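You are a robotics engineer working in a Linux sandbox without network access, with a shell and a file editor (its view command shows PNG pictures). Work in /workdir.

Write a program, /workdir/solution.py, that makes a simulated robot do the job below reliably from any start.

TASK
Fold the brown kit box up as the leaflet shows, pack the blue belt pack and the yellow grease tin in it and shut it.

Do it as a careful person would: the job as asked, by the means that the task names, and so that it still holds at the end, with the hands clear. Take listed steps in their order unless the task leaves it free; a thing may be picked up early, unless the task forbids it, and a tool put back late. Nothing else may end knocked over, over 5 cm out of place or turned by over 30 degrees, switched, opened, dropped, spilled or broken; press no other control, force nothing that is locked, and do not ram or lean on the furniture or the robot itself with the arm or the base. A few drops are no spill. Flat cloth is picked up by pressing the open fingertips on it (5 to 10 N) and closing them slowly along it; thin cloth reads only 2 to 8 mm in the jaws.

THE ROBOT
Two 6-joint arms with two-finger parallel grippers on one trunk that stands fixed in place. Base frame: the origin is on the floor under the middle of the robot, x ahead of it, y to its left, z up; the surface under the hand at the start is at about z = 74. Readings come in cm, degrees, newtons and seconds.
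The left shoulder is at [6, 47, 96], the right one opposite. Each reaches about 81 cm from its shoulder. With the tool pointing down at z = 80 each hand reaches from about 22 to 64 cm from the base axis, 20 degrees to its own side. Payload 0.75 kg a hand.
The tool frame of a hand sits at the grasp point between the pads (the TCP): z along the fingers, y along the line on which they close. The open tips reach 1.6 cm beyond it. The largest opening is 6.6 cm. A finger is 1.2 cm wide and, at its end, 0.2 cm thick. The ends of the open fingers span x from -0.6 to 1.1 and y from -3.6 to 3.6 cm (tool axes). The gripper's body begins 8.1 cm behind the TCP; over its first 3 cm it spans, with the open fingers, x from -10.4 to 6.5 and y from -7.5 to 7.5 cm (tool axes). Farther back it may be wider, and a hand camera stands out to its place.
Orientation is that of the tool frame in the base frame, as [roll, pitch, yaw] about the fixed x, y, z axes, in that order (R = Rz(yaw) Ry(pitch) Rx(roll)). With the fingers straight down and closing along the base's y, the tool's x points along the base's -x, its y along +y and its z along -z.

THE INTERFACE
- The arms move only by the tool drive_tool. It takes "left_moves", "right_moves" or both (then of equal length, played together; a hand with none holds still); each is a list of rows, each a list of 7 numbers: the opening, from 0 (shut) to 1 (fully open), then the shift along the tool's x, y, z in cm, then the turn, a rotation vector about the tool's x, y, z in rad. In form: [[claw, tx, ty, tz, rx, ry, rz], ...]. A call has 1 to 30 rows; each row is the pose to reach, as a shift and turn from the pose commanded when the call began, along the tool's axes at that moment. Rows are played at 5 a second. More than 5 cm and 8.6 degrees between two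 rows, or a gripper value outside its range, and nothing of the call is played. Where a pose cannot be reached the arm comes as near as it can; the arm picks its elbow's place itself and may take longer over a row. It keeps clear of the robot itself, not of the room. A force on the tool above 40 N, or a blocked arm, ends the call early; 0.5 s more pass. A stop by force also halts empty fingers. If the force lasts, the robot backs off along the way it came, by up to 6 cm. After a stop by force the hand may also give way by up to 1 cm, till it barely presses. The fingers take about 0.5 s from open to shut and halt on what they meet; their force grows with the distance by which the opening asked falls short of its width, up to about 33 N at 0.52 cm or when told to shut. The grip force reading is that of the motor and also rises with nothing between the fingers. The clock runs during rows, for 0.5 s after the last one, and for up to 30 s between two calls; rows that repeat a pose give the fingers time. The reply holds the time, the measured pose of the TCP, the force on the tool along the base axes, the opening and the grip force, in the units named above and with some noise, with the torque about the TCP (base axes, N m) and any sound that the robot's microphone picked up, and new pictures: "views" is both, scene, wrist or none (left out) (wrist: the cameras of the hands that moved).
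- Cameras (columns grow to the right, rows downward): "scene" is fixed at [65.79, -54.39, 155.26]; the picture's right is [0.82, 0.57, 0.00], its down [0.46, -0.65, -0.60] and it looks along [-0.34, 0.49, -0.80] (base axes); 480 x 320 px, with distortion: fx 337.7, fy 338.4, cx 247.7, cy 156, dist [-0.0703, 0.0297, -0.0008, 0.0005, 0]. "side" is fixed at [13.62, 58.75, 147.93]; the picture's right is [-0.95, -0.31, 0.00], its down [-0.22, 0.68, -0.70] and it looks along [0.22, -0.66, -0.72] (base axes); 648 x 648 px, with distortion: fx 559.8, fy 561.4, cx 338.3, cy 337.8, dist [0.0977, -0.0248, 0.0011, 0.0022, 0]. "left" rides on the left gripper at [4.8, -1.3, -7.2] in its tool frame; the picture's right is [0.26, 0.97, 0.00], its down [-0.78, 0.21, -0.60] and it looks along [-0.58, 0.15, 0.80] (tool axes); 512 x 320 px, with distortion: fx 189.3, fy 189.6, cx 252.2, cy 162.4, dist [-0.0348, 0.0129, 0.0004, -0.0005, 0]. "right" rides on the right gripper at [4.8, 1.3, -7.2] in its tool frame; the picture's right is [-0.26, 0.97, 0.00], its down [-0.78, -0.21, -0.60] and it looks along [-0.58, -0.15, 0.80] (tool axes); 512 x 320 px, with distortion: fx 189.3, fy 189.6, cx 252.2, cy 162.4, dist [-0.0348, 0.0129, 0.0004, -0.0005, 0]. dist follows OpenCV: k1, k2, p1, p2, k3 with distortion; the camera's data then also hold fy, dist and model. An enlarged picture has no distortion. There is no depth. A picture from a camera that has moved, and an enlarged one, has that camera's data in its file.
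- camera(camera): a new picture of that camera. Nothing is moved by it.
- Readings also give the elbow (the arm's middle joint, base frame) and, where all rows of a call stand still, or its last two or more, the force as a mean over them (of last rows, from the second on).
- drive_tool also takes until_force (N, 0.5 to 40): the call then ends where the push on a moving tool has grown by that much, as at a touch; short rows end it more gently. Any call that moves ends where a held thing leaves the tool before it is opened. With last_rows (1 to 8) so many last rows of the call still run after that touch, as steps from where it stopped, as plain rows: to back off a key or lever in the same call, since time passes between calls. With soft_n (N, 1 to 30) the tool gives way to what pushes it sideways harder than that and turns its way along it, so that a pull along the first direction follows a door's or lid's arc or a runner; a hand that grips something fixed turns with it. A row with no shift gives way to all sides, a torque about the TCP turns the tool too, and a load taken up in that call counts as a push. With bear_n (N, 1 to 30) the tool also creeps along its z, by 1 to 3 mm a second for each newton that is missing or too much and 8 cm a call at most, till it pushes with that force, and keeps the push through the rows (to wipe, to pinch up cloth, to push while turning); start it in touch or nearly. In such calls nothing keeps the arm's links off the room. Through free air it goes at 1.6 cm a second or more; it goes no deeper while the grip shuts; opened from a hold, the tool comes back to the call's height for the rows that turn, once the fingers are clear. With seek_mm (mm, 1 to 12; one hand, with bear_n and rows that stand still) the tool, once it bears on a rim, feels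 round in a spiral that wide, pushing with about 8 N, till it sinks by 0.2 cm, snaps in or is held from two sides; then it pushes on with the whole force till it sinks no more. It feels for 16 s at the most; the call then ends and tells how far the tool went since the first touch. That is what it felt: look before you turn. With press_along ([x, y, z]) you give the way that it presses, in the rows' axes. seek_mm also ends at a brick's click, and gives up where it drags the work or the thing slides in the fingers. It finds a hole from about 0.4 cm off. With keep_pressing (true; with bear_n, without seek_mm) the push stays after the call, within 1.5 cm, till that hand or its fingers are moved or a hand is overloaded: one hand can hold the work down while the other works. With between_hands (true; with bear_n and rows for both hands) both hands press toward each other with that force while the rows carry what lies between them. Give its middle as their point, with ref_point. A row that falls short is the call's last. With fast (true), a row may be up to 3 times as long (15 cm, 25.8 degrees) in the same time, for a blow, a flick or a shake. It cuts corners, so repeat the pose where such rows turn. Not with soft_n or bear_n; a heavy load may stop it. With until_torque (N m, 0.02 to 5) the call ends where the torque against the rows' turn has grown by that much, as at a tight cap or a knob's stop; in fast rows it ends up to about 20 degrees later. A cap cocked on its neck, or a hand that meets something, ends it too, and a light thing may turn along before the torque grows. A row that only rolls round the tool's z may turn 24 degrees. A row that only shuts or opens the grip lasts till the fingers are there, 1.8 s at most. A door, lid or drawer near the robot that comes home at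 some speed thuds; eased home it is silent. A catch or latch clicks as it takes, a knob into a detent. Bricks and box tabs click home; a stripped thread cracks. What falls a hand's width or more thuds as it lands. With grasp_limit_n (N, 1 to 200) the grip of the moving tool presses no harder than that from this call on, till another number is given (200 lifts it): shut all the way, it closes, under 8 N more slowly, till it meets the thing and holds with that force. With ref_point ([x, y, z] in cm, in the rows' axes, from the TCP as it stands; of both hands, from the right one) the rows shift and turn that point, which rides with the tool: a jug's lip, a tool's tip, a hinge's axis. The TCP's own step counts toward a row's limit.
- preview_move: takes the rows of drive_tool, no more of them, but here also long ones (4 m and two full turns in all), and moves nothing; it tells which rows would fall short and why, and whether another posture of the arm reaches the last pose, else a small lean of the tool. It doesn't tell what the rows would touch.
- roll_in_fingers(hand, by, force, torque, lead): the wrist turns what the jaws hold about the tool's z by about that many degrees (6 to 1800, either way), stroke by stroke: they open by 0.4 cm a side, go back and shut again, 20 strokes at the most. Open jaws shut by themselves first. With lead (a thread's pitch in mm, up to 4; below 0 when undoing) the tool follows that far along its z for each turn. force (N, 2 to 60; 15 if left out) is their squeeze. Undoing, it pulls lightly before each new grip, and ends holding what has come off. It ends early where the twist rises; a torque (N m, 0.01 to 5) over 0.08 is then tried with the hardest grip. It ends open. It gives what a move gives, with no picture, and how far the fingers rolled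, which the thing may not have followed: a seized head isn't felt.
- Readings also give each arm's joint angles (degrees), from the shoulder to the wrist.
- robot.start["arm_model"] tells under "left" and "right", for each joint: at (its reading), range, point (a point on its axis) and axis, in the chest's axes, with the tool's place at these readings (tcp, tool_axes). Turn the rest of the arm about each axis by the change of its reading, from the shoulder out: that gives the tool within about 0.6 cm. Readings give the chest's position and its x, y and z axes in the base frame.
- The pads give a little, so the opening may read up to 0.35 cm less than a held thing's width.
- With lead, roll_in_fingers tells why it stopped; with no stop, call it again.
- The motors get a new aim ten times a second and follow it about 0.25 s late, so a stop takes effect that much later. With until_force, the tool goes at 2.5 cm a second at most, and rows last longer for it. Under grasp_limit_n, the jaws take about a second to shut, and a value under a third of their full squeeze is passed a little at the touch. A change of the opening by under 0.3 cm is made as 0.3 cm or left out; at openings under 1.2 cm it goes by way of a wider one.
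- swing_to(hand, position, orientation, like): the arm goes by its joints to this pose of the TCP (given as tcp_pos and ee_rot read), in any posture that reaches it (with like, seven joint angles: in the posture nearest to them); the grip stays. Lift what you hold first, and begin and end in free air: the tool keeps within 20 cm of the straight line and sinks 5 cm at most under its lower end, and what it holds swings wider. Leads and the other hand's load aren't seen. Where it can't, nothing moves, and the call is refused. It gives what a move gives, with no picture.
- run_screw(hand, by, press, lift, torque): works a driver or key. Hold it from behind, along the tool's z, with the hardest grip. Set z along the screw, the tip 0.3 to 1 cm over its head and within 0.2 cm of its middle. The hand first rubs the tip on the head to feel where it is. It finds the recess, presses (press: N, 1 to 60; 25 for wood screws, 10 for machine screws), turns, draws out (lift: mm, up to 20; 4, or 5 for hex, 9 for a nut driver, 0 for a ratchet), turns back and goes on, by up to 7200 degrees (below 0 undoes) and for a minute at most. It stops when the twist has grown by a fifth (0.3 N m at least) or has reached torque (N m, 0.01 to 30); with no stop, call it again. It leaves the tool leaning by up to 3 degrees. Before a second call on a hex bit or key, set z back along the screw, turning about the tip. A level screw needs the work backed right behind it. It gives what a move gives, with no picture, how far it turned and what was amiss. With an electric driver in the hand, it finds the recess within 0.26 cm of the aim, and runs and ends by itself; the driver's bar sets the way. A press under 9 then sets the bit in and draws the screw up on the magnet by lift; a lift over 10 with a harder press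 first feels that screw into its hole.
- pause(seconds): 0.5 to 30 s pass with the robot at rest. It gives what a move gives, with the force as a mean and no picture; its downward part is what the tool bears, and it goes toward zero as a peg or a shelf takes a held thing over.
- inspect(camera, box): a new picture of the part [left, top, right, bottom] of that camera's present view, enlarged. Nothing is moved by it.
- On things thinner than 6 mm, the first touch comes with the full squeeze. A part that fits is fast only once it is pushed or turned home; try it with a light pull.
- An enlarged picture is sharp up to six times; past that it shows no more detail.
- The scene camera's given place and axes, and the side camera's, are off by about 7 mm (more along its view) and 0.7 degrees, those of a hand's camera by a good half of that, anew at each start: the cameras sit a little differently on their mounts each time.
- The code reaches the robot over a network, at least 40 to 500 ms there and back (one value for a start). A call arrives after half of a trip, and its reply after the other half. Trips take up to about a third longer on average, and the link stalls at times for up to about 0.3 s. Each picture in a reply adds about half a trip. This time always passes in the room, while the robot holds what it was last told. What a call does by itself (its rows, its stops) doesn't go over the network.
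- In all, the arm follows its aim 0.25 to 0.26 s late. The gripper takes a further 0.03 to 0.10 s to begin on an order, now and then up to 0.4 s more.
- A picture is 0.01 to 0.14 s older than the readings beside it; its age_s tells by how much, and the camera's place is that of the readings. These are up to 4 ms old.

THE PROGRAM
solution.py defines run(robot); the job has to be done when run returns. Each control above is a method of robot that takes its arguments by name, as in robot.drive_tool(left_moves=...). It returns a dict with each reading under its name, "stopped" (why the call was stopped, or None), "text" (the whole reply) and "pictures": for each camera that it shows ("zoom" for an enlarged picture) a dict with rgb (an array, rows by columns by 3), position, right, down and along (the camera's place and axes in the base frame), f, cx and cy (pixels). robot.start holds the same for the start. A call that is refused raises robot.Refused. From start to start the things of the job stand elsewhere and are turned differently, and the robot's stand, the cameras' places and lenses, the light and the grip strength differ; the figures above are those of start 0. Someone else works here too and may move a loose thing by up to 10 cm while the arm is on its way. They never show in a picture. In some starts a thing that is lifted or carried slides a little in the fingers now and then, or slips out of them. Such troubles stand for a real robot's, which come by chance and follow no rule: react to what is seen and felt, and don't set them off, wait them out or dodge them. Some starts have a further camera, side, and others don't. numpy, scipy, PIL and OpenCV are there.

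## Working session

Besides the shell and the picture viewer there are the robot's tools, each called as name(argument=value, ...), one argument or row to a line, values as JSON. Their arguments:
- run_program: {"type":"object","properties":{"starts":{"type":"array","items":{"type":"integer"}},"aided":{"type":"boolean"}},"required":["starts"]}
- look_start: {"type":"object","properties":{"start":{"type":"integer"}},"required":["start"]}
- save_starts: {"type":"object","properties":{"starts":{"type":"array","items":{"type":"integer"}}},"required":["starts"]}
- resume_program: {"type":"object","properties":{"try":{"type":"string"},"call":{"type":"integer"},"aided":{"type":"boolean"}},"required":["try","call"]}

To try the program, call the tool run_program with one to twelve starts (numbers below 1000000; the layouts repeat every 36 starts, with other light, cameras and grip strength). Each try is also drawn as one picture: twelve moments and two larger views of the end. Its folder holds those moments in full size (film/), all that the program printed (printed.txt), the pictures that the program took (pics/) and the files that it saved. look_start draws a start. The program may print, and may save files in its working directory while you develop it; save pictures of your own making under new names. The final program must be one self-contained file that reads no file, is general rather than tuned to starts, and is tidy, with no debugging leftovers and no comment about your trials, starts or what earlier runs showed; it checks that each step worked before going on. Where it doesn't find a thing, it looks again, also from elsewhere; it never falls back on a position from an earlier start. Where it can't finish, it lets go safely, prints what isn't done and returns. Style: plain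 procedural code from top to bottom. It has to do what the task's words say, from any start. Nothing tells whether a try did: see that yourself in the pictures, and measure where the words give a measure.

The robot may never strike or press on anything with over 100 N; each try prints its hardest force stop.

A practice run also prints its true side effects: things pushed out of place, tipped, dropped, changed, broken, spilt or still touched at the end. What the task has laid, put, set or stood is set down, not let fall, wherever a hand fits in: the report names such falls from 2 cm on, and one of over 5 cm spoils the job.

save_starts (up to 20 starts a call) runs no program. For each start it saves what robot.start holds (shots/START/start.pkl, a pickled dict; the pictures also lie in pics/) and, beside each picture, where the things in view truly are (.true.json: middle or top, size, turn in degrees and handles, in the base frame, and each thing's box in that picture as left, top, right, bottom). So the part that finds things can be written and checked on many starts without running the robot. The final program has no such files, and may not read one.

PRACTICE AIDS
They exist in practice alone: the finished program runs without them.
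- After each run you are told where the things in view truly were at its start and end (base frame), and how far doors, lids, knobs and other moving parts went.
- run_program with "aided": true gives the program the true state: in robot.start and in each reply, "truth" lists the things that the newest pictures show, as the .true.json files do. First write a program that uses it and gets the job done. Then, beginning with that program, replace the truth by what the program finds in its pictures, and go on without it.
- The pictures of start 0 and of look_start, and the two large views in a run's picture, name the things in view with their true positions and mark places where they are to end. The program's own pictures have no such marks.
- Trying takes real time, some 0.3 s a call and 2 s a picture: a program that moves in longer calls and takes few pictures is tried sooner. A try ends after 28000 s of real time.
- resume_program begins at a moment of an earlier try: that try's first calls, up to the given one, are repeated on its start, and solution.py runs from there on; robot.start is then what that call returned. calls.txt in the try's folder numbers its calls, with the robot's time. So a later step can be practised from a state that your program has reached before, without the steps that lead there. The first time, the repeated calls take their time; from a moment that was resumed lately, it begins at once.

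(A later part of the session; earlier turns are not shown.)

run_program(
  starts=[2,3,9,14,18,28],
  aided=true,
)

```text
start 2: the program ran to its end; ended at 28 s after 23 calls; force stops 0; side effects: none; picture: runs/044_start2/film.png
truly, at the start (base frame, cm): brown kit box middle [26.0, 0.8, 74.1], turned 20.0 degrees; blue belt pack middle [38.1, -39.3, 75.0], turned -76.0 degrees; brown kit box inside top [25.9, 1.0, 74.3], turned 20.0 degrees; yellow grease tin middle [33.4, -27.2, 75.0], turned 11.0 degrees; brown kit box front wall middle [29.4, -8.9, 74.1], turned to -0.0 degrees (shut 90.0, open 0.0); brown kit box right side middle [37.1, 4.7, 74.1], turned to -0.0 degrees (shut 90.0, open 0.0); brown kit box back wall middle [22.5, 10.5, 74.1], turned to -0.0 degrees (shut 90.0, open 0.0); brown kit box wall top middle [30.4, -11.8, 74.1], turned to -0.0 degrees (shut 90.0, open 0.0); brown kit box right front ear middle [40.5, -4.9, 74.1], turned to -0.0 degrees (shut 90.0, open 0.0); brown kit box left side middle [14.8, -3.2, 74.1], turned to -0.0 degrees (shut 90.0, open 0.0); brown kit box inner wall middle [31.4, -14.5, 74.1], turned to -0.0 degrees (shut 90.0, open 0.0); brown kit box right back ear middle [33.7, 14.4, 74.1], turned to 0.0 degrees (shut 90.0, open 0.0); brown kit box left front ear middle [18.3, -12.8, 74.1], turned to -0.0 degrees (shut 90.0, open 0.0); brown kit box lid middle [19.2, 19.8, 74.1], turned to -0.0 degrees (shut 90.0, open 0.0); brown kit box right lid wing middle [29.2, 23.7, 74.1], turned to 0.0 degrees (shut 90.0, open 0.0); calculator middle [70.1, -36.5, 75.0], turned -81.0 degrees
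truly, at the end (base frame, cm): brown kit box middle [26.0, 0.8, 74.1], turned 20.0 degrees; blue belt pack middle [38.1, -39.3, 75.0], turned -76.0 degrees; brown kit box inside top [25.9, 1.0, 74.3], turned 20.0 degrees; yellow grease tin middle [33.4, -27.2, 75.0], turned 11.0 degrees; brown kit box right lid wing middle [29.2, 23.7, 74.1], turned to 0.0 degrees (shut 90.0, open 0.0); brown kit box lid flap middle [16.1, 28.6, 74.1], turned to 0.0 degrees (shut 90.0, open 0.0); brown kit box lid middle [19.2, 19.8, 74.1], turned to -0.0 degrees (shut 90.0, open 0.0); brown kit box inner wall middle [31.4, -14.5, 74.1], turned to -0.0 degrees (shut 90.0, open 0.0); brown kit box right back ear middle [33.7, 14.4, 74.1], turned to 0.0 degrees (shut 90.0, open 0.0); brown kit box wall top middle [30.4, -11.8, 74.1], turned to -0.0 degrees (shut 90.0, open 0.0); brown kit box left front ear middle [18.3, -12.8, 74.1], turned to -0.0 degrees (shut 90.0, open 0.0); brown kit box back wall middle [22.5, 10.5, 74.1], turned to -0.0 degrees (shut 90.0, open 0.0); brown kit box front wall middle [29.4, -8.9, 74.1], turned to -0.0 degrees (shut 90.0, open 0.0)
truly, parts that move: brown kit box front wall turns from 90 (shut) to 0 (open) degrees: -0 at the start, -0 to -0 on the way, -0 at the end; brown kit box right side turns from 90 (shut) to 0 (open) degrees: -0 at the start, -0 to -0 on the way, -0 at the end; brown kit box back wall turns from 90 (shut) to 0 (open) degrees: -0 at the start, -0 to -0 on the way, -0 at the end; brown kit box wall top turns from 90 (shut) to 0 (open) degrees: -0 at the start, -0 to -0 on the way, -0 at the end; brown kit box right front ear turns from 90 (shut) to 0 (open) degrees: -0 at the start, -0 to -0 on the way, -0 at the end;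 brown kit box left side turns from 90 (shut) to 0 (open) degrees: -0 at the start, -0 to -0 on the way, -0 at the end; brown kit box inner wall turns from 90 (shut) to 0 (open) degrees: -0 at the start, -0 to -0 on the way, -0 at the end; brown kit box right back ear turns from 90 (shut) to 0 (open) degrees: 0 at the start, 0 to 0 on the way, 0 at the end
left [51. -2. 84. -0. 97. 51.] 0.04435435075802627
left [ 68.  -5.  99. -34.  74.  74.] 0.06444257533744485
left [55. 15. 64. -1. 86. 55.] 0.04778975429849493
left [38. -4. 87. -6. 89. -2.] 0.0016640812177822256
right [51. -2. 84.  0. 97. 51.] 0.04435435075802627
right [ 68.  -5.  99. -34.  74.  74.] 0.06444257533744485
right [55. 15. 64. -1. 86. 55.] 0.04778975429849493
right [38. -4. 87. -6. 89. -2.] 0.0016640812177822256
real 1798147006.182878 21.65523076057434 0.631562352

start 3: the program ran to its end; ended at 36 s after 23 calls; force stops 0; side effects: none; picture: runs/044_start3/film.png
truly, at the start (base frame, cm): brown kit box middle [39.1, 1.7, 74.1], turned 22.0 degrees; blue belt pack middle [39.9, -28.1, 75.0], turned -62.0 degrees; brown kit box inside top [39.0, 1.9, 74.3], turned 22.0 degrees; yellow grease tin middle [59.2, -22.9, 75.0], turned 170.0 degrees; brown kit box left back ear middle [24.3, 6.8, 74.1], turned to 0.0 degrees (shut 90.0, open 0.0); brown kit box back wall middle [35.2, 11.3, 74.1], turned to -0.0 degrees (shut 90.0, open 0.0); brown kit box left side middle [28.1, -2.7, 74.1], turned to 0.0 degrees (shut 90.0, open 0.0); brown kit box inner wall middle [45.2, -13.3, 74.1], turned to -0.0 degrees (shut 90.0, open 0.0); brown kit box left front ear middle [32.0, -12.2, 74.1], turned to -0.0 degrees (shut 90.0, open 0.0); brown kit box left lid wing middle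 [21.4, 16.6, 74.1], turned to 0.0 degrees (shut 90.0, open 0.0); brown kit box wall top middle [44.1, -10.6, 74.1], turned to -0.0 degrees (shut 90.0, open 0.0); brown kit box lid middle [31.5, 20.4, 74.1], turned to -0.0 degrees (shut 90.0, open 0.0); brown kit box front wall middle [43.0, -7.8, 74.1], turned to -0.0 degrees (shut 90.0, open 0.0); brown kit box right back ear middle [46.1, 15.7, 74.1], turned to 0.0 degrees (shut 90.0, open 0.0); brown kit box right side middle [50.0, 6.2, 74.1], turned to -0.0 degrees (shut 90.0, open 0.0); brown kit box right lid wing middle [41.3, 24.7, 74.1], turned to 0.0 degrees (shut 90.0, open 0.0)
truly, at the end (base frame, cm): brown kit box middle [39.1, 1.7, 74.1], turned 22.0 degrees; blue belt pack middle [39.9, -28.1, 75.0], turned -62.0 degrees; brown kit box inside top [39.0, 1.9, 74.3], turned 22.0 degrees; yellow grease tin middle [59.2, -22.9, 75.0], turned 170.0 degrees; brown kit box lid flap middle [28.0, 29.0, 74.1], turned to 0.0 degrees (shut 90.0, open 0.0); brown kit box right lid wing middle [41.3, 24.7, 74.1], turned to 0.0 degrees (shut 90.0, open 0.0); brown kit box lid middle [31.5, 20.4, 74.1], turned to -0.0 degrees (shut 90.0, open 0.0); brown kit box left lid wing middle [21.4, 16.6, 74.1], turned to 0.0 degrees (shut 90.0, open 0.0); brown kit box left front ear middle [32.0, -12.2, 74.1], turned to -0.0 degrees (shut 90.0, open 0.0); brown kit box right back ear middle [46.1, 15.7, 74.1], turned to 0.0 degrees (shut 90.0, open 0.0); brown kit box back wall middle [35.2, 11.3, 74.1], turned to -0.0 degrees (shut 90.0, open 0.0); brown kit box inner wall middle [45.2, -13.3, 74.1], turned to -0.0 degrees (shut 90.0, open 0.0)
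truly, parts that move: brown kit box left back ear turns from 90 (shut) to 0 (open) degrees: 0 at the start, 0 to 0 on the way, 0 at the end; brown kit box back wall turns from 90 (shut) to 0 (open) degrees: -0 at the start, -0 to -0 on the way, -0 at the end; brown kit box left side turns from 90 (shut) to 0 (open) degrees: 0 at the start, 0 to 0 on the way, 0 at the end; brown kit box inner wall turns from 90 (shut) to 0 (open) degrees: -0 at the start, -0 to -0 on the way, -0 at the end; brown kit box left front ear turns from 90 (shut) to 0 (open) degrees: -0 at the start, -0 to -0 on the way, -0 at the end; brown kit box left lid wing turns from 90 (shut) to 0 (open) degrees: 0 at the start, 0 to 0 on the way, 0 at the end; brown kit box wall top turns from 90 (shut) to 0 (open) degrees: -0 at the start, -0 to -0 on the way, -0 at the end; brown kit box lid turns from 90 (shut) to 0 (open) degrees: -0 at the start, -0 to -0 on the way, -0 at the end
left [51. -2. 84. -0. 97. 51.] 0.04435435075802627
left [ 68.  -5.  99. -34.  74.  74.] 0.06444257533744485
left [55. 15. 64. -1. 86. 55.] 0.04778975429849493
left [38. -4. 87. -6. 89. -2.] 0.0016640812177822256
right [51. -2. 84.  0. 97. 51.] 0.04435435075802627
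right [ 68.  -5.  99. -34.  74.  74.] 0.06444257533744485
right [55. 15. 64. -1. 86. 55.] 0.04778975429849493
right [38. -4. 87. -6. 89. -2.] 0.0016640812177822256
real 1798146982.8193467 27.4213650226593 0.639509393

start 9: the program ran to its end; ended at 37 s after 23 calls; force stops 0; side effects: none; picture: runs/044_start9/film.png
truly, at the start (base frame, cm): brown kit box middle [35.9, 12.3, 74.1], turned 47.0 degrees; blue belt pack middle [51.9, -17.9, 75.0], turned 48.0 degrees; brown kit box inside top [35.8, 12.5, 74.3], turned 47.0 degrees; yellow grease tin middle [59.2, -9.0, 75.0], turned 153.0 degrees; brown kit box left front ear middle [35.4, -3.3, 74.1], turned to -0.0 degrees (shut 90.0, open 0.0); brown kit box left side middle [27.9, 3.7, 74.1], turned to -0.0 degrees (shut 90.0, open 0.0); brown kit box back wall middle [28.4, 19.4, 74.1], turned to -0.0 degrees (shut 90.0, open 0.0); brown kit box inner wall middle [47.9, 1.3, 74.1], turned to -0.0 degrees (shut 90.0, open 0.0); brown kit box wall top middle [45.7, 3.3, 74.1], turned to -0.0 degrees (shut 90.0, open 0.0); brown kit box front wall middle [43.5, 5.3, 74.1], turned to -0.0 degrees (shut 90.0, open 0.0); brown kit box right back ear middle [36.5, 28.0, 74.1], turned to 0.0 degrees (shut 90.0, open 0.0); brown kit box left back ear middle [20.4, 10.7, 74.1], turned to 0.0 degrees (shut 90.0, open 0.0); brown kit box right side middle [44.0, 21.0, 74.1], turned to -0.0 degrees (shut 90.0, open 0.0); brown kit box lid middle [21.2, 26.0, 74.1], turned to 0.0 degrees (shut 90.0, open 0.0); brown kit box right lid wing middle [28.2, 34.1, 74.1], turned to 0.0 degrees (shut 90.0, open 0.0); brown kit box left lid wing middle [13.7, 18.4, 74.1], turned to 0.0 degrees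 (shut 90.0, open 0.0)
truly, at the end (base frame, cm): brown kit box middle [35.9, 12.3, 74.1], turned 47.0 degrees; blue belt pack middle [51.9, -17.9, 75.0], turned 48.0 degrees; brown kit box inside top [35.8, 12.5, 74.3], turned 47.0 degrees; yellow grease tin middle [59.2, -9.0, 75.0], turned 153.0 degrees; brown kit box right lid wing middle [28.2, 34.1, 74.1], turned to 0.0 degrees (shut 90.0, open 0.0); leaflet middle [55.0, 43.7, 87.3], turned -48.0 degrees; brown kit box right back ear middle [36.5, 28.0, 74.1], turned to 0.0 degrees (shut 90.0, open 0.0); brown kit box lid middle [21.2, 26.0, 74.1], turned to 0.0 degrees (shut 90.0, open 0.0); brown kit box lid flap middle [14.3, 32.4, 74.1], turned to 0.0 degrees (shut 90.0, open 0.0); brown kit box back wall middle [28.4, 19.4, 74.1], turned to -0.0 degrees (shut 90.0, open 0.0); brown kit box right side middle [44.0, 21.0, 74.1], turned to -0.0 degrees (shut 90.0, open 0.0); sticky notes middle [33.0, 66.2, 74.5], turned -57.0 degrees; brown kit box left lid wing middle [13.7, 18.4, 74.1], turned to 0.0 degrees (shut 90.0, open 0.0); brown kit box left back ear middle [20.4, 10.7, 74.1], turned to 0.0 degrees (shut 90.0, open 0.0)
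truly, parts that move: brown kit box left front ear turns from 90 (shut) to 0 (open) degrees: -0 at the start, -0 to -0 on the way, -0 at the end; brown kit box left side turns from 90 (shut) to 0 (open) degrees: -0 at the start, -0 to -0 on the way, -0 at the end; brown kit box back wall turns from 90 (shut) to 0 (open) degrees: -0 at the start, -0 to -0 on the way, -0 at the end; brown kit box inner wall turns from 90 (shut) to 0 (open) degrees: -0 at the start, -0 to -0 on the way, -0 at the end; brown kit box wall top turns from 90 (shut) to 0 (open) degrees: -0 at the start, -0 to -0 on the way, -0 at the end; brown kit box front wall turns from 90 (shut) to 0 (open) degrees: -0 at the start, -0 to -0 on the way, -0 at the end; brown kit box right back ear turns from 90 (shut) to 0 (open) degrees: 0 at the start, 0 to 0 on the way, 0 at the end; brown kit box left back ear turns from 90 (shut) to 0 (open) degrees: 0 at the start, 0 to 0 on the way, 0 at the end
left [51. -2. 84. -0. 97. 51.] 0.04435435075802627
left [ 68.  -5.  99. -34.  74.  74.] 0.06444257533744485
left [55. 15. 64. -1. 86. 55.] 0.04778975429849493
left [38. -4. 87. -6. 89. -2.] 0.0016640812177822256
right [51. -2. 84.  0. 97. 51.] 0.04435435075802627
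right [ 68.  -5.  99. -34.  74.  74.] 0.06444257533744485
right [55. 15. 64. -1. 86. 55.] 0.04778975429849493
right [38. -4. 87. -6. 89. -2.] 0.0016640812177822256
real 1798146982.172722 29.423381805419922 0.665963575

start 14: the program ran to its end; ended at 34 s after 23 calls; force stops 0; side effects: none; picture: runs/044_start14/film.png
truly, at the start (base frame, cm): brown kit box middle [37.6, 9.8, 74.1], turned -19.0 degrees; blue belt pack middle [41.8, -18.4, 75.0], turned 74.0 degrees; brown kit box inside top [37.6, 9.9, 74.3], turned -19.0 degrees; yellow grease tin middle [26.6, -21.6, 75.0], turned 164.0 degrees; brown kit box front wall middle [34.1, 0.0, 74.1], turned to -0.0 degrees (shut 90.0, open 0.0); brown kit box left side middle [26.4, 13.7, 74.1], turned to 0.0 degrees (shut 90.0, open 0.0); brown kit box wall top middle [33.1, -2.8, 74.1], turned to -0.0 degrees (shut 90.0, open 0.0); brown kit box left front ear middle [23.0, 4.0, 74.1], turned to -0.0 degrees (shut 90.0, open 0.0); brown kit box back wall middle [41.0, 19.5, 74.1], turned to -0.0 degrees (shut 90.0, open 0.0); brown kit box right side middle [48.7, 5.8, 74.1], turned to 0.0 degrees (shut 90.0, open 0.0); brown kit box inner wall middle [32.2, -5.6, 74.1], turned to -0.0 degrees (shut 90.0, open 0.0); brown kit box left back ear middle [29.9, 23.4, 74.1], turned to 0.0 degrees (shut 90.0, open 0.0); brown kit box right front ear middle [45.3, -3.8, 74.1], turned to -0.0 degrees (shut 90.0, open 0.0); brown kit box right back ear middle [52.1, 15.5, 74.1], turned to 0.0 degrees (shut 90.0, open 0.0); brown kit box lid middle [44.3, 28.8, 74.1], turned to 0.0 degrees (shut 90.0, open 0.0); brown kit box left lid wing middle [34.3, 32.6, 74.1], turned to 0.0 degrees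 (shut 90.0, open 0.0)
truly, at the end (base frame, cm): brown kit box middle [37.6, 9.8, 74.1], turned -19.0 degrees; blue belt pack middle [41.8, -18.4, 75.0], turned 74.0 degrees; brown kit box inside top [37.6, 9.9, 74.3], turned -19.0 degrees; yellow grease tin middle [26.6, -21.6, 75.0], turned 164.0 degrees; brown kit box left lid wing middle [34.3, 32.6, 74.1], turned to 0.0 degrees (shut 90.0, open 0.0); brown kit box lid flap middle [47.4, 37.6, 74.1], turned to 0.0 degrees (shut 90.0, open 0.0); brown kit box left back ear middle [29.9, 23.4, 74.1], turned to 0.0 degrees (shut 90.0, open 0.0); brown kit box lid middle [44.3, 28.8, 74.1], turned to 0.0 degrees (shut 90.0, open 0.0); brown kit box back wall middle [41.0, 19.5, 74.1], turned to -0.0 degrees (shut 90.0, open 0.0); brown kit box left side middle [26.4, 13.7, 74.1], turned to 0.0 degrees (shut 90.0, open 0.0); brown kit box right lid wing middle [54.5, 25.5, 74.1], turned to 0.0 degrees (shut 90.0, open 0.0)
truly, parts that move: brown kit box front wall turns from 90 (shut) to 0 (open) degrees: -0 at the start, -0 to -0 on the way, -0 at the end; brown kit box left side turns from 90 (shut) to 0 (open) degrees: 0 at the start, 0 to 0 on the way, 0 at the end; brown kit box wall top turns from 90 (shut) to 0 (open) degrees: -0 at the start, -0 to -0 on the way, -0 at the end; brown kit box left front ear turns from 90 (shut) to 0 (open) degrees: -0 at the start, -0 to -0 on the way, -0 at the end; brown kit box back wall turns from 90 (shut) to 0 (open) degrees: -0 at the start, -0 to -0 on the way, -0 at the end; brown kit box right side turns from 90 (shut) to 0 (open) degrees: 0 at the start, 0 to 0 on the way, 0 at the end; brown kit box inner wall turns from 90 (shut) to 0 (open) degrees: -0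 at the start, -0 to -0 on the way, -0 at the end; brown kit box left back ear turns from 90 (shut) to 0 (open) degrees: 0 at the start, 0 to 0 on the way, 0 at the end
left [51. -2. 84. -0. 97. 51.] 0.04435435075802627
left [ 68.  -5.  99. -34.  74.  74.] 0.06444257533744485
left [55. 15. 64. -1. 86. 55.] 0.04778975429849493
left [38. -4. 87. -6. 89. -2.] 0.0016640812177822256
right [51. -2. 84.  0. 97. 51.] 0.04435435075802627
right [ 68.  -5.  99. -34.  74.  74.] 0.06444257533744485
right [55. 15. 64. -1. 86. 55.] 0.04778975429849493
right [38. -4. 87. -6. 89. -2.] 0.0016640812177822256
real 1798146979.5457144 26.925719499588013 0.615862384

start 18: the program ran to its end; ended at 32 s after 23 calls; force stops 0; side effects: none; picture: runs/044_start18/film.png
truly, at the start (base frame, cm): brown kit box middle [33.6, 12.9, 74.1], turned 31.0 degrees; blue belt pack middle [56.6, -14.5, 75.0], turned 172.0 degrees; brown kit box inside top [33.5, 13.0, 74.3], turned 31.0 degrees; yellow grease tin middle [58.0, 6.9, 75.0], turned -154.0 degrees; leaflet middle [54.0, 32.9, 87.3], turned -45.0 degrees; brown kit box right back ear middle [38.3, 27.8, 74.1], turned to 0.0 degrees (shut 90.0, open 0.0); brown kit box right side middle [43.7, 19.0, 74.1], turned to 0.0 degrees (shut 90.0, open 0.0); brown kit box back wall middle [28.2, 21.7, 74.1], turned to -0.0 degrees (shut 90.0, open 0.0); brown kit box right lid wing middle [32.1, 35.9, 74.1], turned to 0.0 degrees (shut 90.0, open 0.0); brown kit box lid middle [23.1, 30.1, 74.1], turned to 0.0 degrees (shut 90.0, open 0.0); brown kit box right front ear middle [49.0, 10.2, 74.1], turned to -0.0 degrees (shut 90.0, open 0.0); brown kit box left front ear middle [28.8, -2.0, 74.1], turned to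 -0.0 degrees (shut 90.0, open 0.0); brown kit box front wall middle [38.9, 4.0, 74.1], turned to -0.0 degrees (shut 90.0, open 0.0); brown kit box left back ear middle [18.2, 15.5, 74.1], turned to 0.0 degrees (shut 90.0, open 0.0); brown kit box left side middle [23.5, 6.7, 74.1], turned to 0.0 degrees (shut 90.0, open 0.0); brown kit box inner wall middle [42.0, -1.0, 74.1], turned to -0.0 degrees (shut 90.0, open 0.0)
truly, at the end (base frame, cm): brown kit box middle [33.6, 12.9, 74.1], turned 31.0 degrees; blue belt pack middle [56.6, -14.5, 75.0], turned 172.0 degrees; brown kit box inside top [33.5, 13.0, 74.3], turned 31.0 degrees; yellow grease tin middle [58.0, 6.9, 75.0], turned -154.0 degrees; brown kit box right lid wing middle [32.1, 35.9, 74.1], turned to 0.0 degrees (shut 90.0, open 0.0); brown kit box lid flap middle [18.3, 38.1, 74.1], turned to 0.0 degrees (shut 90.0, open 0.0); brown kit box lid middle [23.1, 30.1, 74.1], turned to 0.0 degrees (shut 90.0, open 0.0); leaflet middle [54.0, 32.9, 87.3], turned -45.0 degrees; brown kit box right back ear middle [38.3, 27.8, 74.1], turned to 0.0 degrees (shut 90.0, open 0.0); brown kit box back wall middle [28.2, 21.7, 74.1], turned to -0.0 degrees (shut 90.0, open 0.0); brown kit box left lid wing middle [13.8, 24.8, 74.1], turned to 0.0 degrees (shut 90.0, open 0.0); brown kit box right side middle [43.7, 19.0, 74.1], turned to 0.0 degrees (shut 90.0, open 0.0); brown kit box left back ear middle [18.2, 15.5, 74.1], turned to 0.0 degrees (shut 90.0, open 0.0)
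truly, parts that move: brown kit box right back ear turns from 90 (shut) to 0 (open) degrees: 0 at the start, 0 to 0 on the way, 0 at the end; brown kit box right side turns from 90 (shut) to 0 (open) degrees: 0 at the start, 0 to 0 on the way, 0 at the end; brown kit box back wall turns from 90 (shut) to 0 (open) degrees: -0 at the start, -0 to -0 on the way, -0 at the end; brown kit box right lid wing turns from 90 (shut) to 0 (open) degrees: 0 at the start, 0 to 0 on the way, 0 at the end; brown kit box lid turns from 90 (shut) to 0 (open) degrees: 0 at the start, 0 to 0 on the way, 0 at the end; brown kit box right front ear turns from 90 (shut) to 0 (open) degrees: -0 at the start, -0 to -0 on the way, -0 at the end; brown kit box left front ear turns from 90 (shut) to 0 (open) degrees: -0 at the start, -0 to -0 on the way, -0 at the end; brown kit box front wall turns from 90 (shut) to 0 (open) degrees: -0 at the start, -0 to -0 on the way, -0 at the end
left [51. -2. 84. -0. 97. 51.] 0.04435435075802627
left [ 68.  -5.  99. -34.  74.  74.] 0.06444257533744485
left [55. 15. 64. -1. 86. 55.] 0.04778975429849493
left [38. -4. 87. -6. 89. -2.] 0.0016640812177822256
right [51. -2. 84.  0. 97. 51.] 0.04435435075802627
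right [ 68.  -5.  99. -34.  74.  74.] 0.06444257533744485
right [55. 15. 64. -1. 86. 55.] 0.04778975429849493
right [38. -4. 87. -6. 89. -2.] 0.0016640812177822256
real 1798147006.3896227 22.93937397003174 0.649623411

start 28: the program ran to its end; ended at 34 s after 23 calls; force stops 0; side effects: none; picture: runs/044_start28/film.png
truly, at the start (base frame, cm): brown kit box middle [39.4, 16.9, 74.1], turned -175.0 degrees; blue belt pack middle [39.7, -25.0, 75.0], turned 94.0 degrees; brown kit box inside top [39.4, 16.7, 74.3], turned -175.0 degrees; yellow grease tin middle [47.9, -22.4, 75.0], turned -57.0 degrees; brown kit box front wall middle [38.5, 27.2, 74.1], turned to -0.0 degrees (shut 90.0, open 0.0); brown kit box right side middle [27.6, 15.9, 74.1], turned to -0.0 degrees (shut 90.0, open 0.0); brown kit box wall top middle [38.3, 30.2, 74.1], turned to -0.0 degrees (shut 90.0, open 0.0); brown kit box right front ear middle [26.8, 26.1, 74.1], turned to -0.0 degrees (shut 90.0, open 0.0); brown kit box back wall middle [40.2, 6.6, 74.1], turned to -0.0 degrees (shut 90.0, open 0.0); brown kit box left side middle [51.1, 17.9, 74.1], turned to -0.0 degrees (shut 90.0, open 0.0); brown kit box inner wall middle [38.0, 33.1, 74.1], turned to -0.0 degrees (shut 90.0, open 0.0); brown kit box right back ear middle [28.5, 5.7, 74.1], turned to 0.0 degrees (shut 90.0, open 0.0); brown kit box left front ear middle [50.3, 28.1, 74.1], turned to -0.0 degrees (shut 90.0, open 0.0); brown kit box left back ear middle [52.0, 7.7, 74.1], turned to 0.0 degrees (shut 90.0, open 0.0); brown kit box lid middle [41.0, -3.2, 74.1], turned to 0.0 degrees (shut 90.0, open 0.0); brown kit box right lid wing middle [30.4, -4.4, 74.1], turned to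 0.0 degrees (shut 90.0, open 0.0)
truly, at the end (base frame, cm): brown kit box middle [39.4, 16.9, 74.1], turned -175.0 degrees; blue belt pack middle [39.7, -25.0, 75.0], turned 94.0 degrees; brown kit box inside top [39.4, 16.7, 74.3], turned -175.0 degrees; yellow grease tin middle [47.9, -22.4, 75.0], turned -57.0 degrees; brown kit box inner wall middle [38.0, 33.1, 74.1], turned to -0.0 degrees (shut 90.0, open 0.0); brown kit box wall top middle [38.3, 30.2, 74.1], turned to -0.0 degrees (shut 90.0, open 0.0); brown kit box right front ear middle [26.8, 26.1, 74.1], turned to -0.0 degrees (shut 90.0, open 0.0); brown kit box front wall middle [38.5, 27.2, 74.1], turned to -0.0 degrees (shut 90.0, open 0.0); brown kit box left front ear middle [50.3, 28.1, 74.1], turned to -0.0 degrees (shut 90.0, open 0.0); brown kit box right side middle [27.6, 15.9, 74.1], turned to -0.0 degrees (shut 90.0, open 0.0); brown kit box lid flap middle [41.8, -12.5, 74.1], turned to 0.0 degrees (shut 90.0, open 0.0); brown kit box left side middle [51.1, 17.9, 74.1], turned to -0.0 degrees (shut 90.0, open 0.0)
truly, parts that move: brown kit box front wall turns from 90 (shut) to 0 (open) degrees: -0 at the start, -0 to -0 on the way, -0 at the end; brown kit box right side turns from 90 (shut) to 0 (open) degrees: -0 at the start, -0 to -0 on the way, -0 at the end; brown kit box wall top turns from 90 (shut) to 0 (open) degrees: -0 at the start, -0 to -0 on the way, -0 at the end; brown kit box right front ear turns from 90 (shut) to 0 (open) degrees: -0 at the start, -0 to -0 on the way, -0 at the end; brown kit box back wall turns from 90 (shut) to 0 (open) degrees: -0 at the start, -0 to -0 on the way, -0 at the end; brown kit box left side turns from 90 (shut) to 0 (open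) degrees: -0 at the start, -0 to -0 on the way, -0 at the end; brown kit box inner wall turns from 90 (shut) to 0 (open) degrees: -0 at the start, -0 to -0 on the way, -0 at the end; brown kit box right back ear turns from 90 (shut) to 0 (open) degrees: 0 at the start, 0 to 0 on the way, 0 at the end
left [51. -2. 84. -0. 97. 51.] 0.04435435075802627
left [ 68.  -5.  99. -34.  74.  74.] 0.06444257533744485
left [55. 15. 64. -1. 86. 55.] 0.04778975429849493
left [38. -4. 87. -6. 89. -2.] 0.0016640812177822256
right [51. -2. 84.  0. 97. 51.] 0.04435435075802627
right [ 68.  -5.  99. -34.  74.  74.] 0.06444257533744485
right [55. 15. 64. -1. 86. 55.] 0.04778975429849493
right [38. -4. 87. -6. 89. -2.] 0.0016640812177822256
real 1798146981.2867894 25.917938709259033 0.657579058
```

```bash
cd /workdir; grep -h real runs/04[4-9]*/printed.txt
```

```text
real 1798146979.5457144 26.925719499588013 0.615862384
real 1798147006.3896227 22.93937397003174 0.649623411
real 1798147006.182878 21.65523076057434 0.631562352
real 1798146981.2867894 25.917938709259033 0.657579058
real 1798146982.8193467 27.4213650226593 0.639509393
real 1798146982.172722 29.423381805419922 0.665963575
```

```bash
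cd /workdir; ls; ls src old/src1 dev; wc -l src/* old/src1/* dev/lidlib.py dev/e22.py dev/e24.py dev/devlib.py; cat mk.sh lg.sh
```

```text
__pycache__
dev
lg.sh
mk.sh
old
pics
runs
shots
solution.py
src
start0
v
dev:
collect1.py
devlib.py
e1.py
e10.py
e11.py
e12.py
e13.py
e14.py
e15.py
e16.py
e17.py
e18.py
e19.py
e2.py
e20.py
e21.py
e22.py
e23.py
e24.py
e25.py
e26.py
e27.py
e3.py
e4.py
e5.py
e6.py
e7.py
e8.py
e9.py
geo.py
kin.py
lib0.py
lib1.py
lidlib.py
mont.py
off.py
ortho.py
sheet.py
summ.py
t1.py
t10.py
t11.py
t12.py
t13.py
t14.py
t2.py
t3.py
t4.py
t5.py
t6.py
t7.py
t8.py
t9.py
util.py

old/src1:
a_base.py
b_box.py
c_move.py
d_see.py
e_plan.py
f_shift.py
g_fold.py

src:
a_base.py
b_box.py
c_move.py
d_room.py
  138 src/a_base.py
   78 src/b_box.py
  127 src/c_move.py
  171 src/d_room.py
  141 old/src1/a_base.py
   78 old/src1/b_box.py
  130 old/src1/c_move.py
   48 old/src1/d_see.py
  300 old/src1/e_plan.py
   63 old/src1/f_shift.py
  146 old/src1/g_fold.py
   53 dev/lidlib.py
   18 dev/e22.py
   56 dev/e24.py
   86 dev/devlib.py
 1633 total
#!/bin/bash
cd /workdir; cat src/[a-y]_*.py dev/devlib.py "$@" > solution.py; python3 -m py_compile solution.py
#!/bin/bash
cd /workdir; d=$(ls -d runs/* | tail -1); cat $d/log.txt
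```

```bash
cd /workdir; cat src/a_base.py src/b_box.py src/c_move.py
```

```text
"""Fold the kit box, pack the belt pack and the grease tin in it, and shut it.

Lengths are in cm. The box frame has its origin under the middle of the box's
floor, x toward the right side wall, y toward the lid and z up.
"""
import re
from itertools import product
from types import SimpleNamespace

import cv2
import numpy as np
from scipy.ndimage import map_coordinates
from scipy.optimize import least_squares
from scipy.spatial import cKDTree
from scipy.spatial.distance import cdist
from scipy.spatial.transform import Rotation

TABLE = 74.0
HANDS = ("left", "right")
SIGN = {"left": -1, "right": 1}
OTHER = {"left": "right", "right": "left"}
UP = np.array([0.0, 0.0, 1.0])

now = SimpleNamespace()  # all that is known of the robot and the work


class Trouble(Exception):
    """A step that could not be done."""


# ---------------------------------------------------------------- small geometry

def vec(*values):
    return np.array(values, float)


def length(v):
    return np.linalg.norm(v, axis=-1)


def unit(v):
    return v / length(v)[..., None]


def turn(rotvec):
    return cv2.Rodrigues(np.asarray(rotvec, float))[0]


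def rotvec_of(R):
    return Rotation.from_matrix(R).as_rotvec()


def rot_y(a):
    c, s, o = np.cos(a), np.sin(a), np.zeros(np.shape(a))
    return np.stack([c, o, s, o, o + 1, o, -s, o, c], -1).reshape(*o.shape, 3, 3)


def rot_z(a):
    c, s, o = np.cos(a), np.sin(a), np.zeros(np.shape(a))
    return np.stack([c, -s, o, s, c, o, o, o, o + 1], -1).reshape(*o.shape, 3, 3)


def frame(z, y):
    """Axes with this z, and y as near to the given one as can be."""
    x = unit(np.cross(y, z))
    return np.stack([x, np.cross(unit(z), x), unit(z)], -1)


def grid(*ranges):
    """Every combination of some values, one to a row."""
    return np.stack(np.meshgrid(*ranges, indexing="ij"), -1).reshape(-1, len(ranges)).astype(float)


DOWN = frame(-UP, vec(0, 1, 0))  # the tool's axes with the fingers straight down


# ---------------------------------------------------------------- the arms' geometry

UPPER, BEND, FORE, HAND = 30.585, np.arctan2(5.955, 30), 30.0, 19.97
Q_LOW = np.radians([-175, -104, 2, -175, -105, -175])
Q_HIGH = np.radians([175, 70, 178, 175, 126, 175])
OPENING = 6.6
TIP = vec(0.25, 0, 1.6)  # the end of the shut fingers, in tool axes


def shoulder(hand):
    return vec(6, -47 * SIGN[hand], 96)


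def links(hand, q):
    """The TCP, the tool's axes, and a point and an axis for each joint."""
    s, q = SIGN[hand], np.moveaxis(q, -1, 0)
    waist = rot_z(s * q[0])
    base = shoulder(hand) + 0 * waist[..., 2]
    elbow = base + (waist @ rot_y(q[1] + BEND))[..., 2] * UPPER
    fore = waist @ rot_y(q[1] + q[2])
    wrist = elbow + fore[..., 2] * FORE
    rolled = fore @ rot_z(s * q[3])
    R = rolled @ rot_y(q[4]) @ rot_z(s * q[5])
    points = [base, base, elbow, wrist, wrist, wrist]
    axes = [s * waist[..., 2], waist[..., 1], waist[..., 1], s * fore[..., 2], rolled[..., 1], s * R[..., 2]]
    return wrist + R[..., 2] * HAND, R, np.stack(points, -2), np.stack(axes, -2)


def forward(hand, q):
    return links(hand, q)[:2]


def inverse(hand, p, R):
    """The joint angles for a pose, with the wrist bent down; they are NaN where it is out of reach."""
    s = SIGN[hand]
    w = p - R[..., 2] * HAND - shoulder(hand)
    d = length(w)
    d = np.where((d > 8) & (d < UPPER + FORE - 0.01), d, np.nan)
    waist = np.arctan2(w[..., 1], w[..., 0])
    lift = np.arccos(w[..., 2] / d) - np.arccos((UPPER ** 2 + d * d - FORE ** 2) / (2 * UPPER * d)) - BEND
    elbow = np.pi + BEND - np.arccos((UPPER ** 2 + FORE ** 2 - d * d) / (2 * UPPER * FORE))
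    M = np.swapaxes(rot_z(waist) @ rot_y(lift + elbow), -1, -2) @ R
    return np.stack([s * waist, lift, elbow, s * np.arctan2(M[..., 1, 2], M[..., 0, 2]),
                     np.arccos(np.clip(M[..., 2, 2], -1, 1)), s * np.arctan2(M[..., 2, 1], -M[..., 2, 0])], -1)


def joint_torques(hand, q, force):
    """What a force (N) at the fingertips asks of each joint (N m)."""
    p, R, points, axes = links(hand, q)
    return np.sum(np.cross(axes, (p + R @ TIP)[..., None, :] - points) * force[..., None, :], -1) / 100


def weight_torques(hand, q):
    """What the arm's own weight puts on each joint (N m)."""
    _, R, points, axes = links(hand, q)
    base, elbow, wrist = (points[..., i, :] for i in (0, 2, 3))
    masses = [(0.8, base + 0.7 * (elbow - base), 2), (0.8, elbow + 0.55 * (wrist - elbow), 3),
              (0.85, wrist + R @ vec(-1, 0, 8.5), 6)]
    return -0.0981 * sum(np.cross(axes, centre[..., None, :] - points)[..., 2] * mass * (np.arange(6) < carried_by)
                         for mass, centre, carried_by in masses)


# ---------------------------------------------------------------- the box's geometry

CARD = 0.3  # the card's thickness


def make_panels():
    """Each panel of the flat blank: what it hangs on, its crease, the way out from it, its outline."""
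    panels = {}

    def add(name, parent, pivot, out, outline):
        outline = np.array(outline, float)
        if np.sum(outline[:, 0] * np.roll(outline[:, 1], -1) - outline[:, 1] * np.roll(outline[:, 0], -1)) < 0:
            outline = outline[::-1]
        panels[name] = SimpleNamespace(parent=parent, pivot=vec(*pivot, CARD / 2), out=vec(*out, 0),
                                       axis=vec(out[1], -out[0], 0), outline=outline)

    def strip(y0, x0, y1, x1):
        return [(x0, y0), (x1, y1), (-x1, y1), (-x0, y0)]

    add("floor", None, (0, 0), (0, 1), strip(-7.66, 9.15, 7.65, 9.15))
    add("front", "floor", (0, -7.66), (0, -1), strip(-7.66, 9.25, -12.96, 9.25))
    add("top", "front", (0, -12.96), (0, -1), strip(-12.96, 8.9, -13.64, 8.9))
    add("inner", "top", (0, -13.64), (0, -1), strip(-13.64, 8.87, -18.85, 8.6))
    add("back", "floor", (0, 7.65), (0, 1), strip(7.65, 9.2, 12.96, 9.2))
    add("lid", "back", (0, 12.96), (0, 1), strip(12.96, 8.75, 27.25, 8.75))
    add("flap", "lid", (0, 27.25), (0, 1), strip(27.25, 8.25, 31.7, 7.05))
    ear = [(9.55, 7.32), (14.32, 7.32), (14.32, 11.27), (13.3, 13.25), (9.55, 13.25)]
    wing = [(8.7, 13.5), (9.65, 13.73), (10.53, 14.3), (11.43, 15.27), (12.38, 16.73), (13.25, 18.48),
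            (13.25, 24.8), (8.7, 26.6)]
    for s in (1, -1):
        add(("side", s), "floor", (9.15 * s, 0), (s, 0),
            [(9.15 * s, -7.32), (14.5 * s, -7.32), (14.5 * s, 7.32), (9.15 * s, 7.32)])
        for end in (1, -1):
            add(("ear", s, end), ("side", s), (11.9 * s, 7.32 * end), (0, end), [(x * s, y * end) for x, y in ear])
        add(("wing", s), "lid", (8.7 * s, 20), (s, 0), [(x * s, y) for x, y in wing])
    return panels


PANELS = make_panels()


def chain(name):
    """A panel and all that it hangs on."""
    return [name] + chain(PANELS[name].parent) if name else []


def placements(angles):
    """For each panel the turn and shift that take it from the flat blank to its folded place."""
    placed = {"floor": (np.eye(3), np.zeros(3))}
    for name, panel in PANELS.items():
        if panel.parent:
            R, t = placed[panel.parent]
            fold = turn(panel.axis * np.radians(angles[name]))
            placed[name] = R @ fold, t + R @ (panel.pivot - fold @ panel.pivot)
    return placed


def box_axes(pose=None):
    x, y, yaw = now.box if pose is None else pose
    return rot_z(yaw), vec(x, y, TABLE)


def world(x, y, z):
    """A point of the box frame in the base frame."""
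    R, t = box_axes()
    return t + R @ vec(x, y, z)


def way(x, y, z):
    """A direction of the box frame in the base frame."""
    return box_axes()[0] @ vec(x, y, z)


def in_box(p):
    R, t = box_axes()
    return (p - t) @ R


# ---------------------------------------------------------------- moving the arms

STIFFNESS = vec(100, 265, 227, 100, 95, 15)  # N m per rad
SAG = np.radians([0, 0.145, 0.17, 0.6, 1.0, 1.0])  # rad per N m of the arm's weight
STICK = np.radians([0.22, 0.75, 0.42, 0.15, 0.11, 0.33])  # how far friction holds each joint back


def read_joints(hand):
    """The motors' angles, taken from the TCP's reading since that has more digits."""
    r = now.reading
    rough = np.radians(np.delete(r[hand + "_joint angles"], 2))
    R = Rotation.from_euler("xyz", r[hand + "_ee_rot"], degrees=True).as_matrix()
    fine = inverse(hand, vec(*r[hand + "_tcp_pos"]), R)
    return fine if np.abs(fine - rough).max() < 0.005 else rough


def true_joints(hand):
    return read_joints(hand) + now.arm[hand].offset


def jaws(hand):
    return now.reading[hand + "_gripper_width"]


def tip_at(hand, side=0):
    """Where the end of the fingers is, in the box frame: their middle, or the finger on one side."""
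    p, R = forward(hand, true_joints(hand))
    return in_box(p + R @ (TIP + vec(0, side * jaws(hand) / 2, 0)))


def take_over(hand):
    """Start following an arm from where it rests; a swing on the spot makes its commanded pose known."""
    arm = now.arm[hand]
    q = read_joints(hand)
    p, R = forward(hand, q - SAG * weight_torques(hand, q))
    now.reading = now.robot.swing_to(hand=hand, position=p.tolist(),
                                     orientation=Rotation.from_matrix(R).as_euler("xyz", degrees=True).tolist())
    arm.commanded = p, R
    arm.q = true_joints(hand)
    arm.grip = min(1.0, jaws(hand) / (OPENING - 0.05))
    arm.drift = np.zeros(6)
    arm.push = np.zeros(3)


def step(q, grip, push=(0, 0, 0)):
    """One row of a path: joint angles, the opening (0 to 1) and a force to exert."""
    return SimpleNamespace(q=q, grip=grip, push=vec(*push))


def line(hand, poses, pace=1.0, start=None):
    """Rows along straight lines through poses: (TCP, axes, opening), or with a force as a fourth."""
    last = start or now.arm[hand]
    grip, push = last.grip, last.push
    p, R = forward(hand, last.q)
    path = []
    for p1, R1, grip1, *force in poses:
        push1 = force[0] if force else np.zeros(3)
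        swing = rotvec_of(R.T @ R1)
        n = int(max(length(p1 - p) / pace, np.degrees(length(swing)) / min(6, 5 * pace),
                    length(push1 - push) / 4, abs(grip1 - grip) / 0.3) - 1e-3) + 1
        ks = np.arange(1, n + 1) / n
        qs = inverse(hand, p + ks[:, None] * (p1 - p), np.array([R @ turn(k * swing) for k in ks]))
        if np.isnan(qs).any():
            raise Trouble("the %s hand can't reach" % hand)
        path += [step(q, grip + k * (grip1 - grip), push + k * (push1 - push)) for q, k in zip(qs, ks)]
        p, R, grip, push = p1, R1, grip1, push1
    return path


def glide(hand, q0, q1, grip):
    """Rows along a straight line in the joints."""
    p, R = forward(hand, np.linspace(q0, q1, 9))
    far = length(np.diff(p, axis=0)).max() * 8
    wide = length(rotvec_of(np.swapaxes(R[:-1], 1, 2) @ R[1:])).max() * 8
    n = int(max(far / 3.5, np.degrees(wide) / 7)) + 1
    return [step(q, grip) for q in np.linspace(q0, q1, n + 1)[1:]]


def aims(hand, path):
    """The poses to command so that the soft, sticking joints follow a path, and each joint's way of moving."""
    arm = now.arm[hand]
    q = np.array([row.q for row in path])
    load = joint_torques(hand, q, np.array([row.push for row in path])) / STIFFNESS
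    drifts = [arm.drift]
    for change in np.diff(np.vstack([arm.q, q]), axis=0):
        drifts.append(np.clip(drifts[-1] + change / np.radians(0.1), -1, 1))
    drifts = np.array(drifts[1:])
    return list(zip(*forward(hand, q - arm.offset - SAG * weight_torques(hand, q) + STICK * drifts + load), drifts))


def play(paths, rest=1, carrying=False):
    """Play paths of one or both hands together; `rest` more rows let them settle."""
    count = max(len(path) for path in paths.values()) + rest
    paths = {hand: path + path[-1:] * (count - len(path)) for hand, path in paths.items()}
    wanted = {hand: aims(hand, path) for hand, path in paths.items()}
    rows = []
    before = {hand: now.arm[hand].commanded for hand in paths}
    for i in range(count):
        shifts = {h: (wanted[h][i][0] - before[h][0], rotvec_of(before[h][1].T @ wanted[h][i][1])) for h in paths}
        n = int(max(max(length(d) / 4.8, np.degrees(length(w)) / 8.3) for d, w in shifts.values())) + 1
        for k in np.arange(1, n + 1) / n:
            rows.append((i, {h: (before[h][0] + k * d, before[h][1] @ turn(k * w)) for h, (d, w) in shifts.items()}))
        before = rows[-1][1]
    for first in range(0, len(rows), 30):
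        part = rows[first:first + 30]
        moves = {}
        for hand, path in paths.items():
            p0, R0 = now.arm[hand].commanded
            moves[hand + "_moves"] = [[float(np.clip(path[i].grip, 0, 1)), *(R0.T @ (poses[hand][0] - p0)).tolist(),
                                       *rotvec_of(R0.T @ poses[hand][1]).tolist()] for i, poses in part]
        now.reading = now.robot.drive_tool(**moves, views="none")
        now.clicks += sum(said.count("click") for said in re.findall("heard:.*", now.reading["text"]))
        why = now.reading["stopped"]
        if why:
            for hand in paths:
                take_over(hand)
            if carrying or "left the tool" not in why:  # card that slides between the fingers counts as held
                raise Trouble("a hand was " + why)
            i = part[min(int(re.search(r"\d+", why).group()), len(part)) - 1][0]
            return play({hand: path[i:] for hand, path in paths.items()}, 0)
        i, poses = part[-1]
        for hand, path in paths.items():
            arm = now.arm[hand]
            arm.commanded, arm.drift = poses[hand], wanted[hand][i][2]
            arm.q, arm.grip, arm.push = path[i].q, path[i].grip, path[i].push
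```

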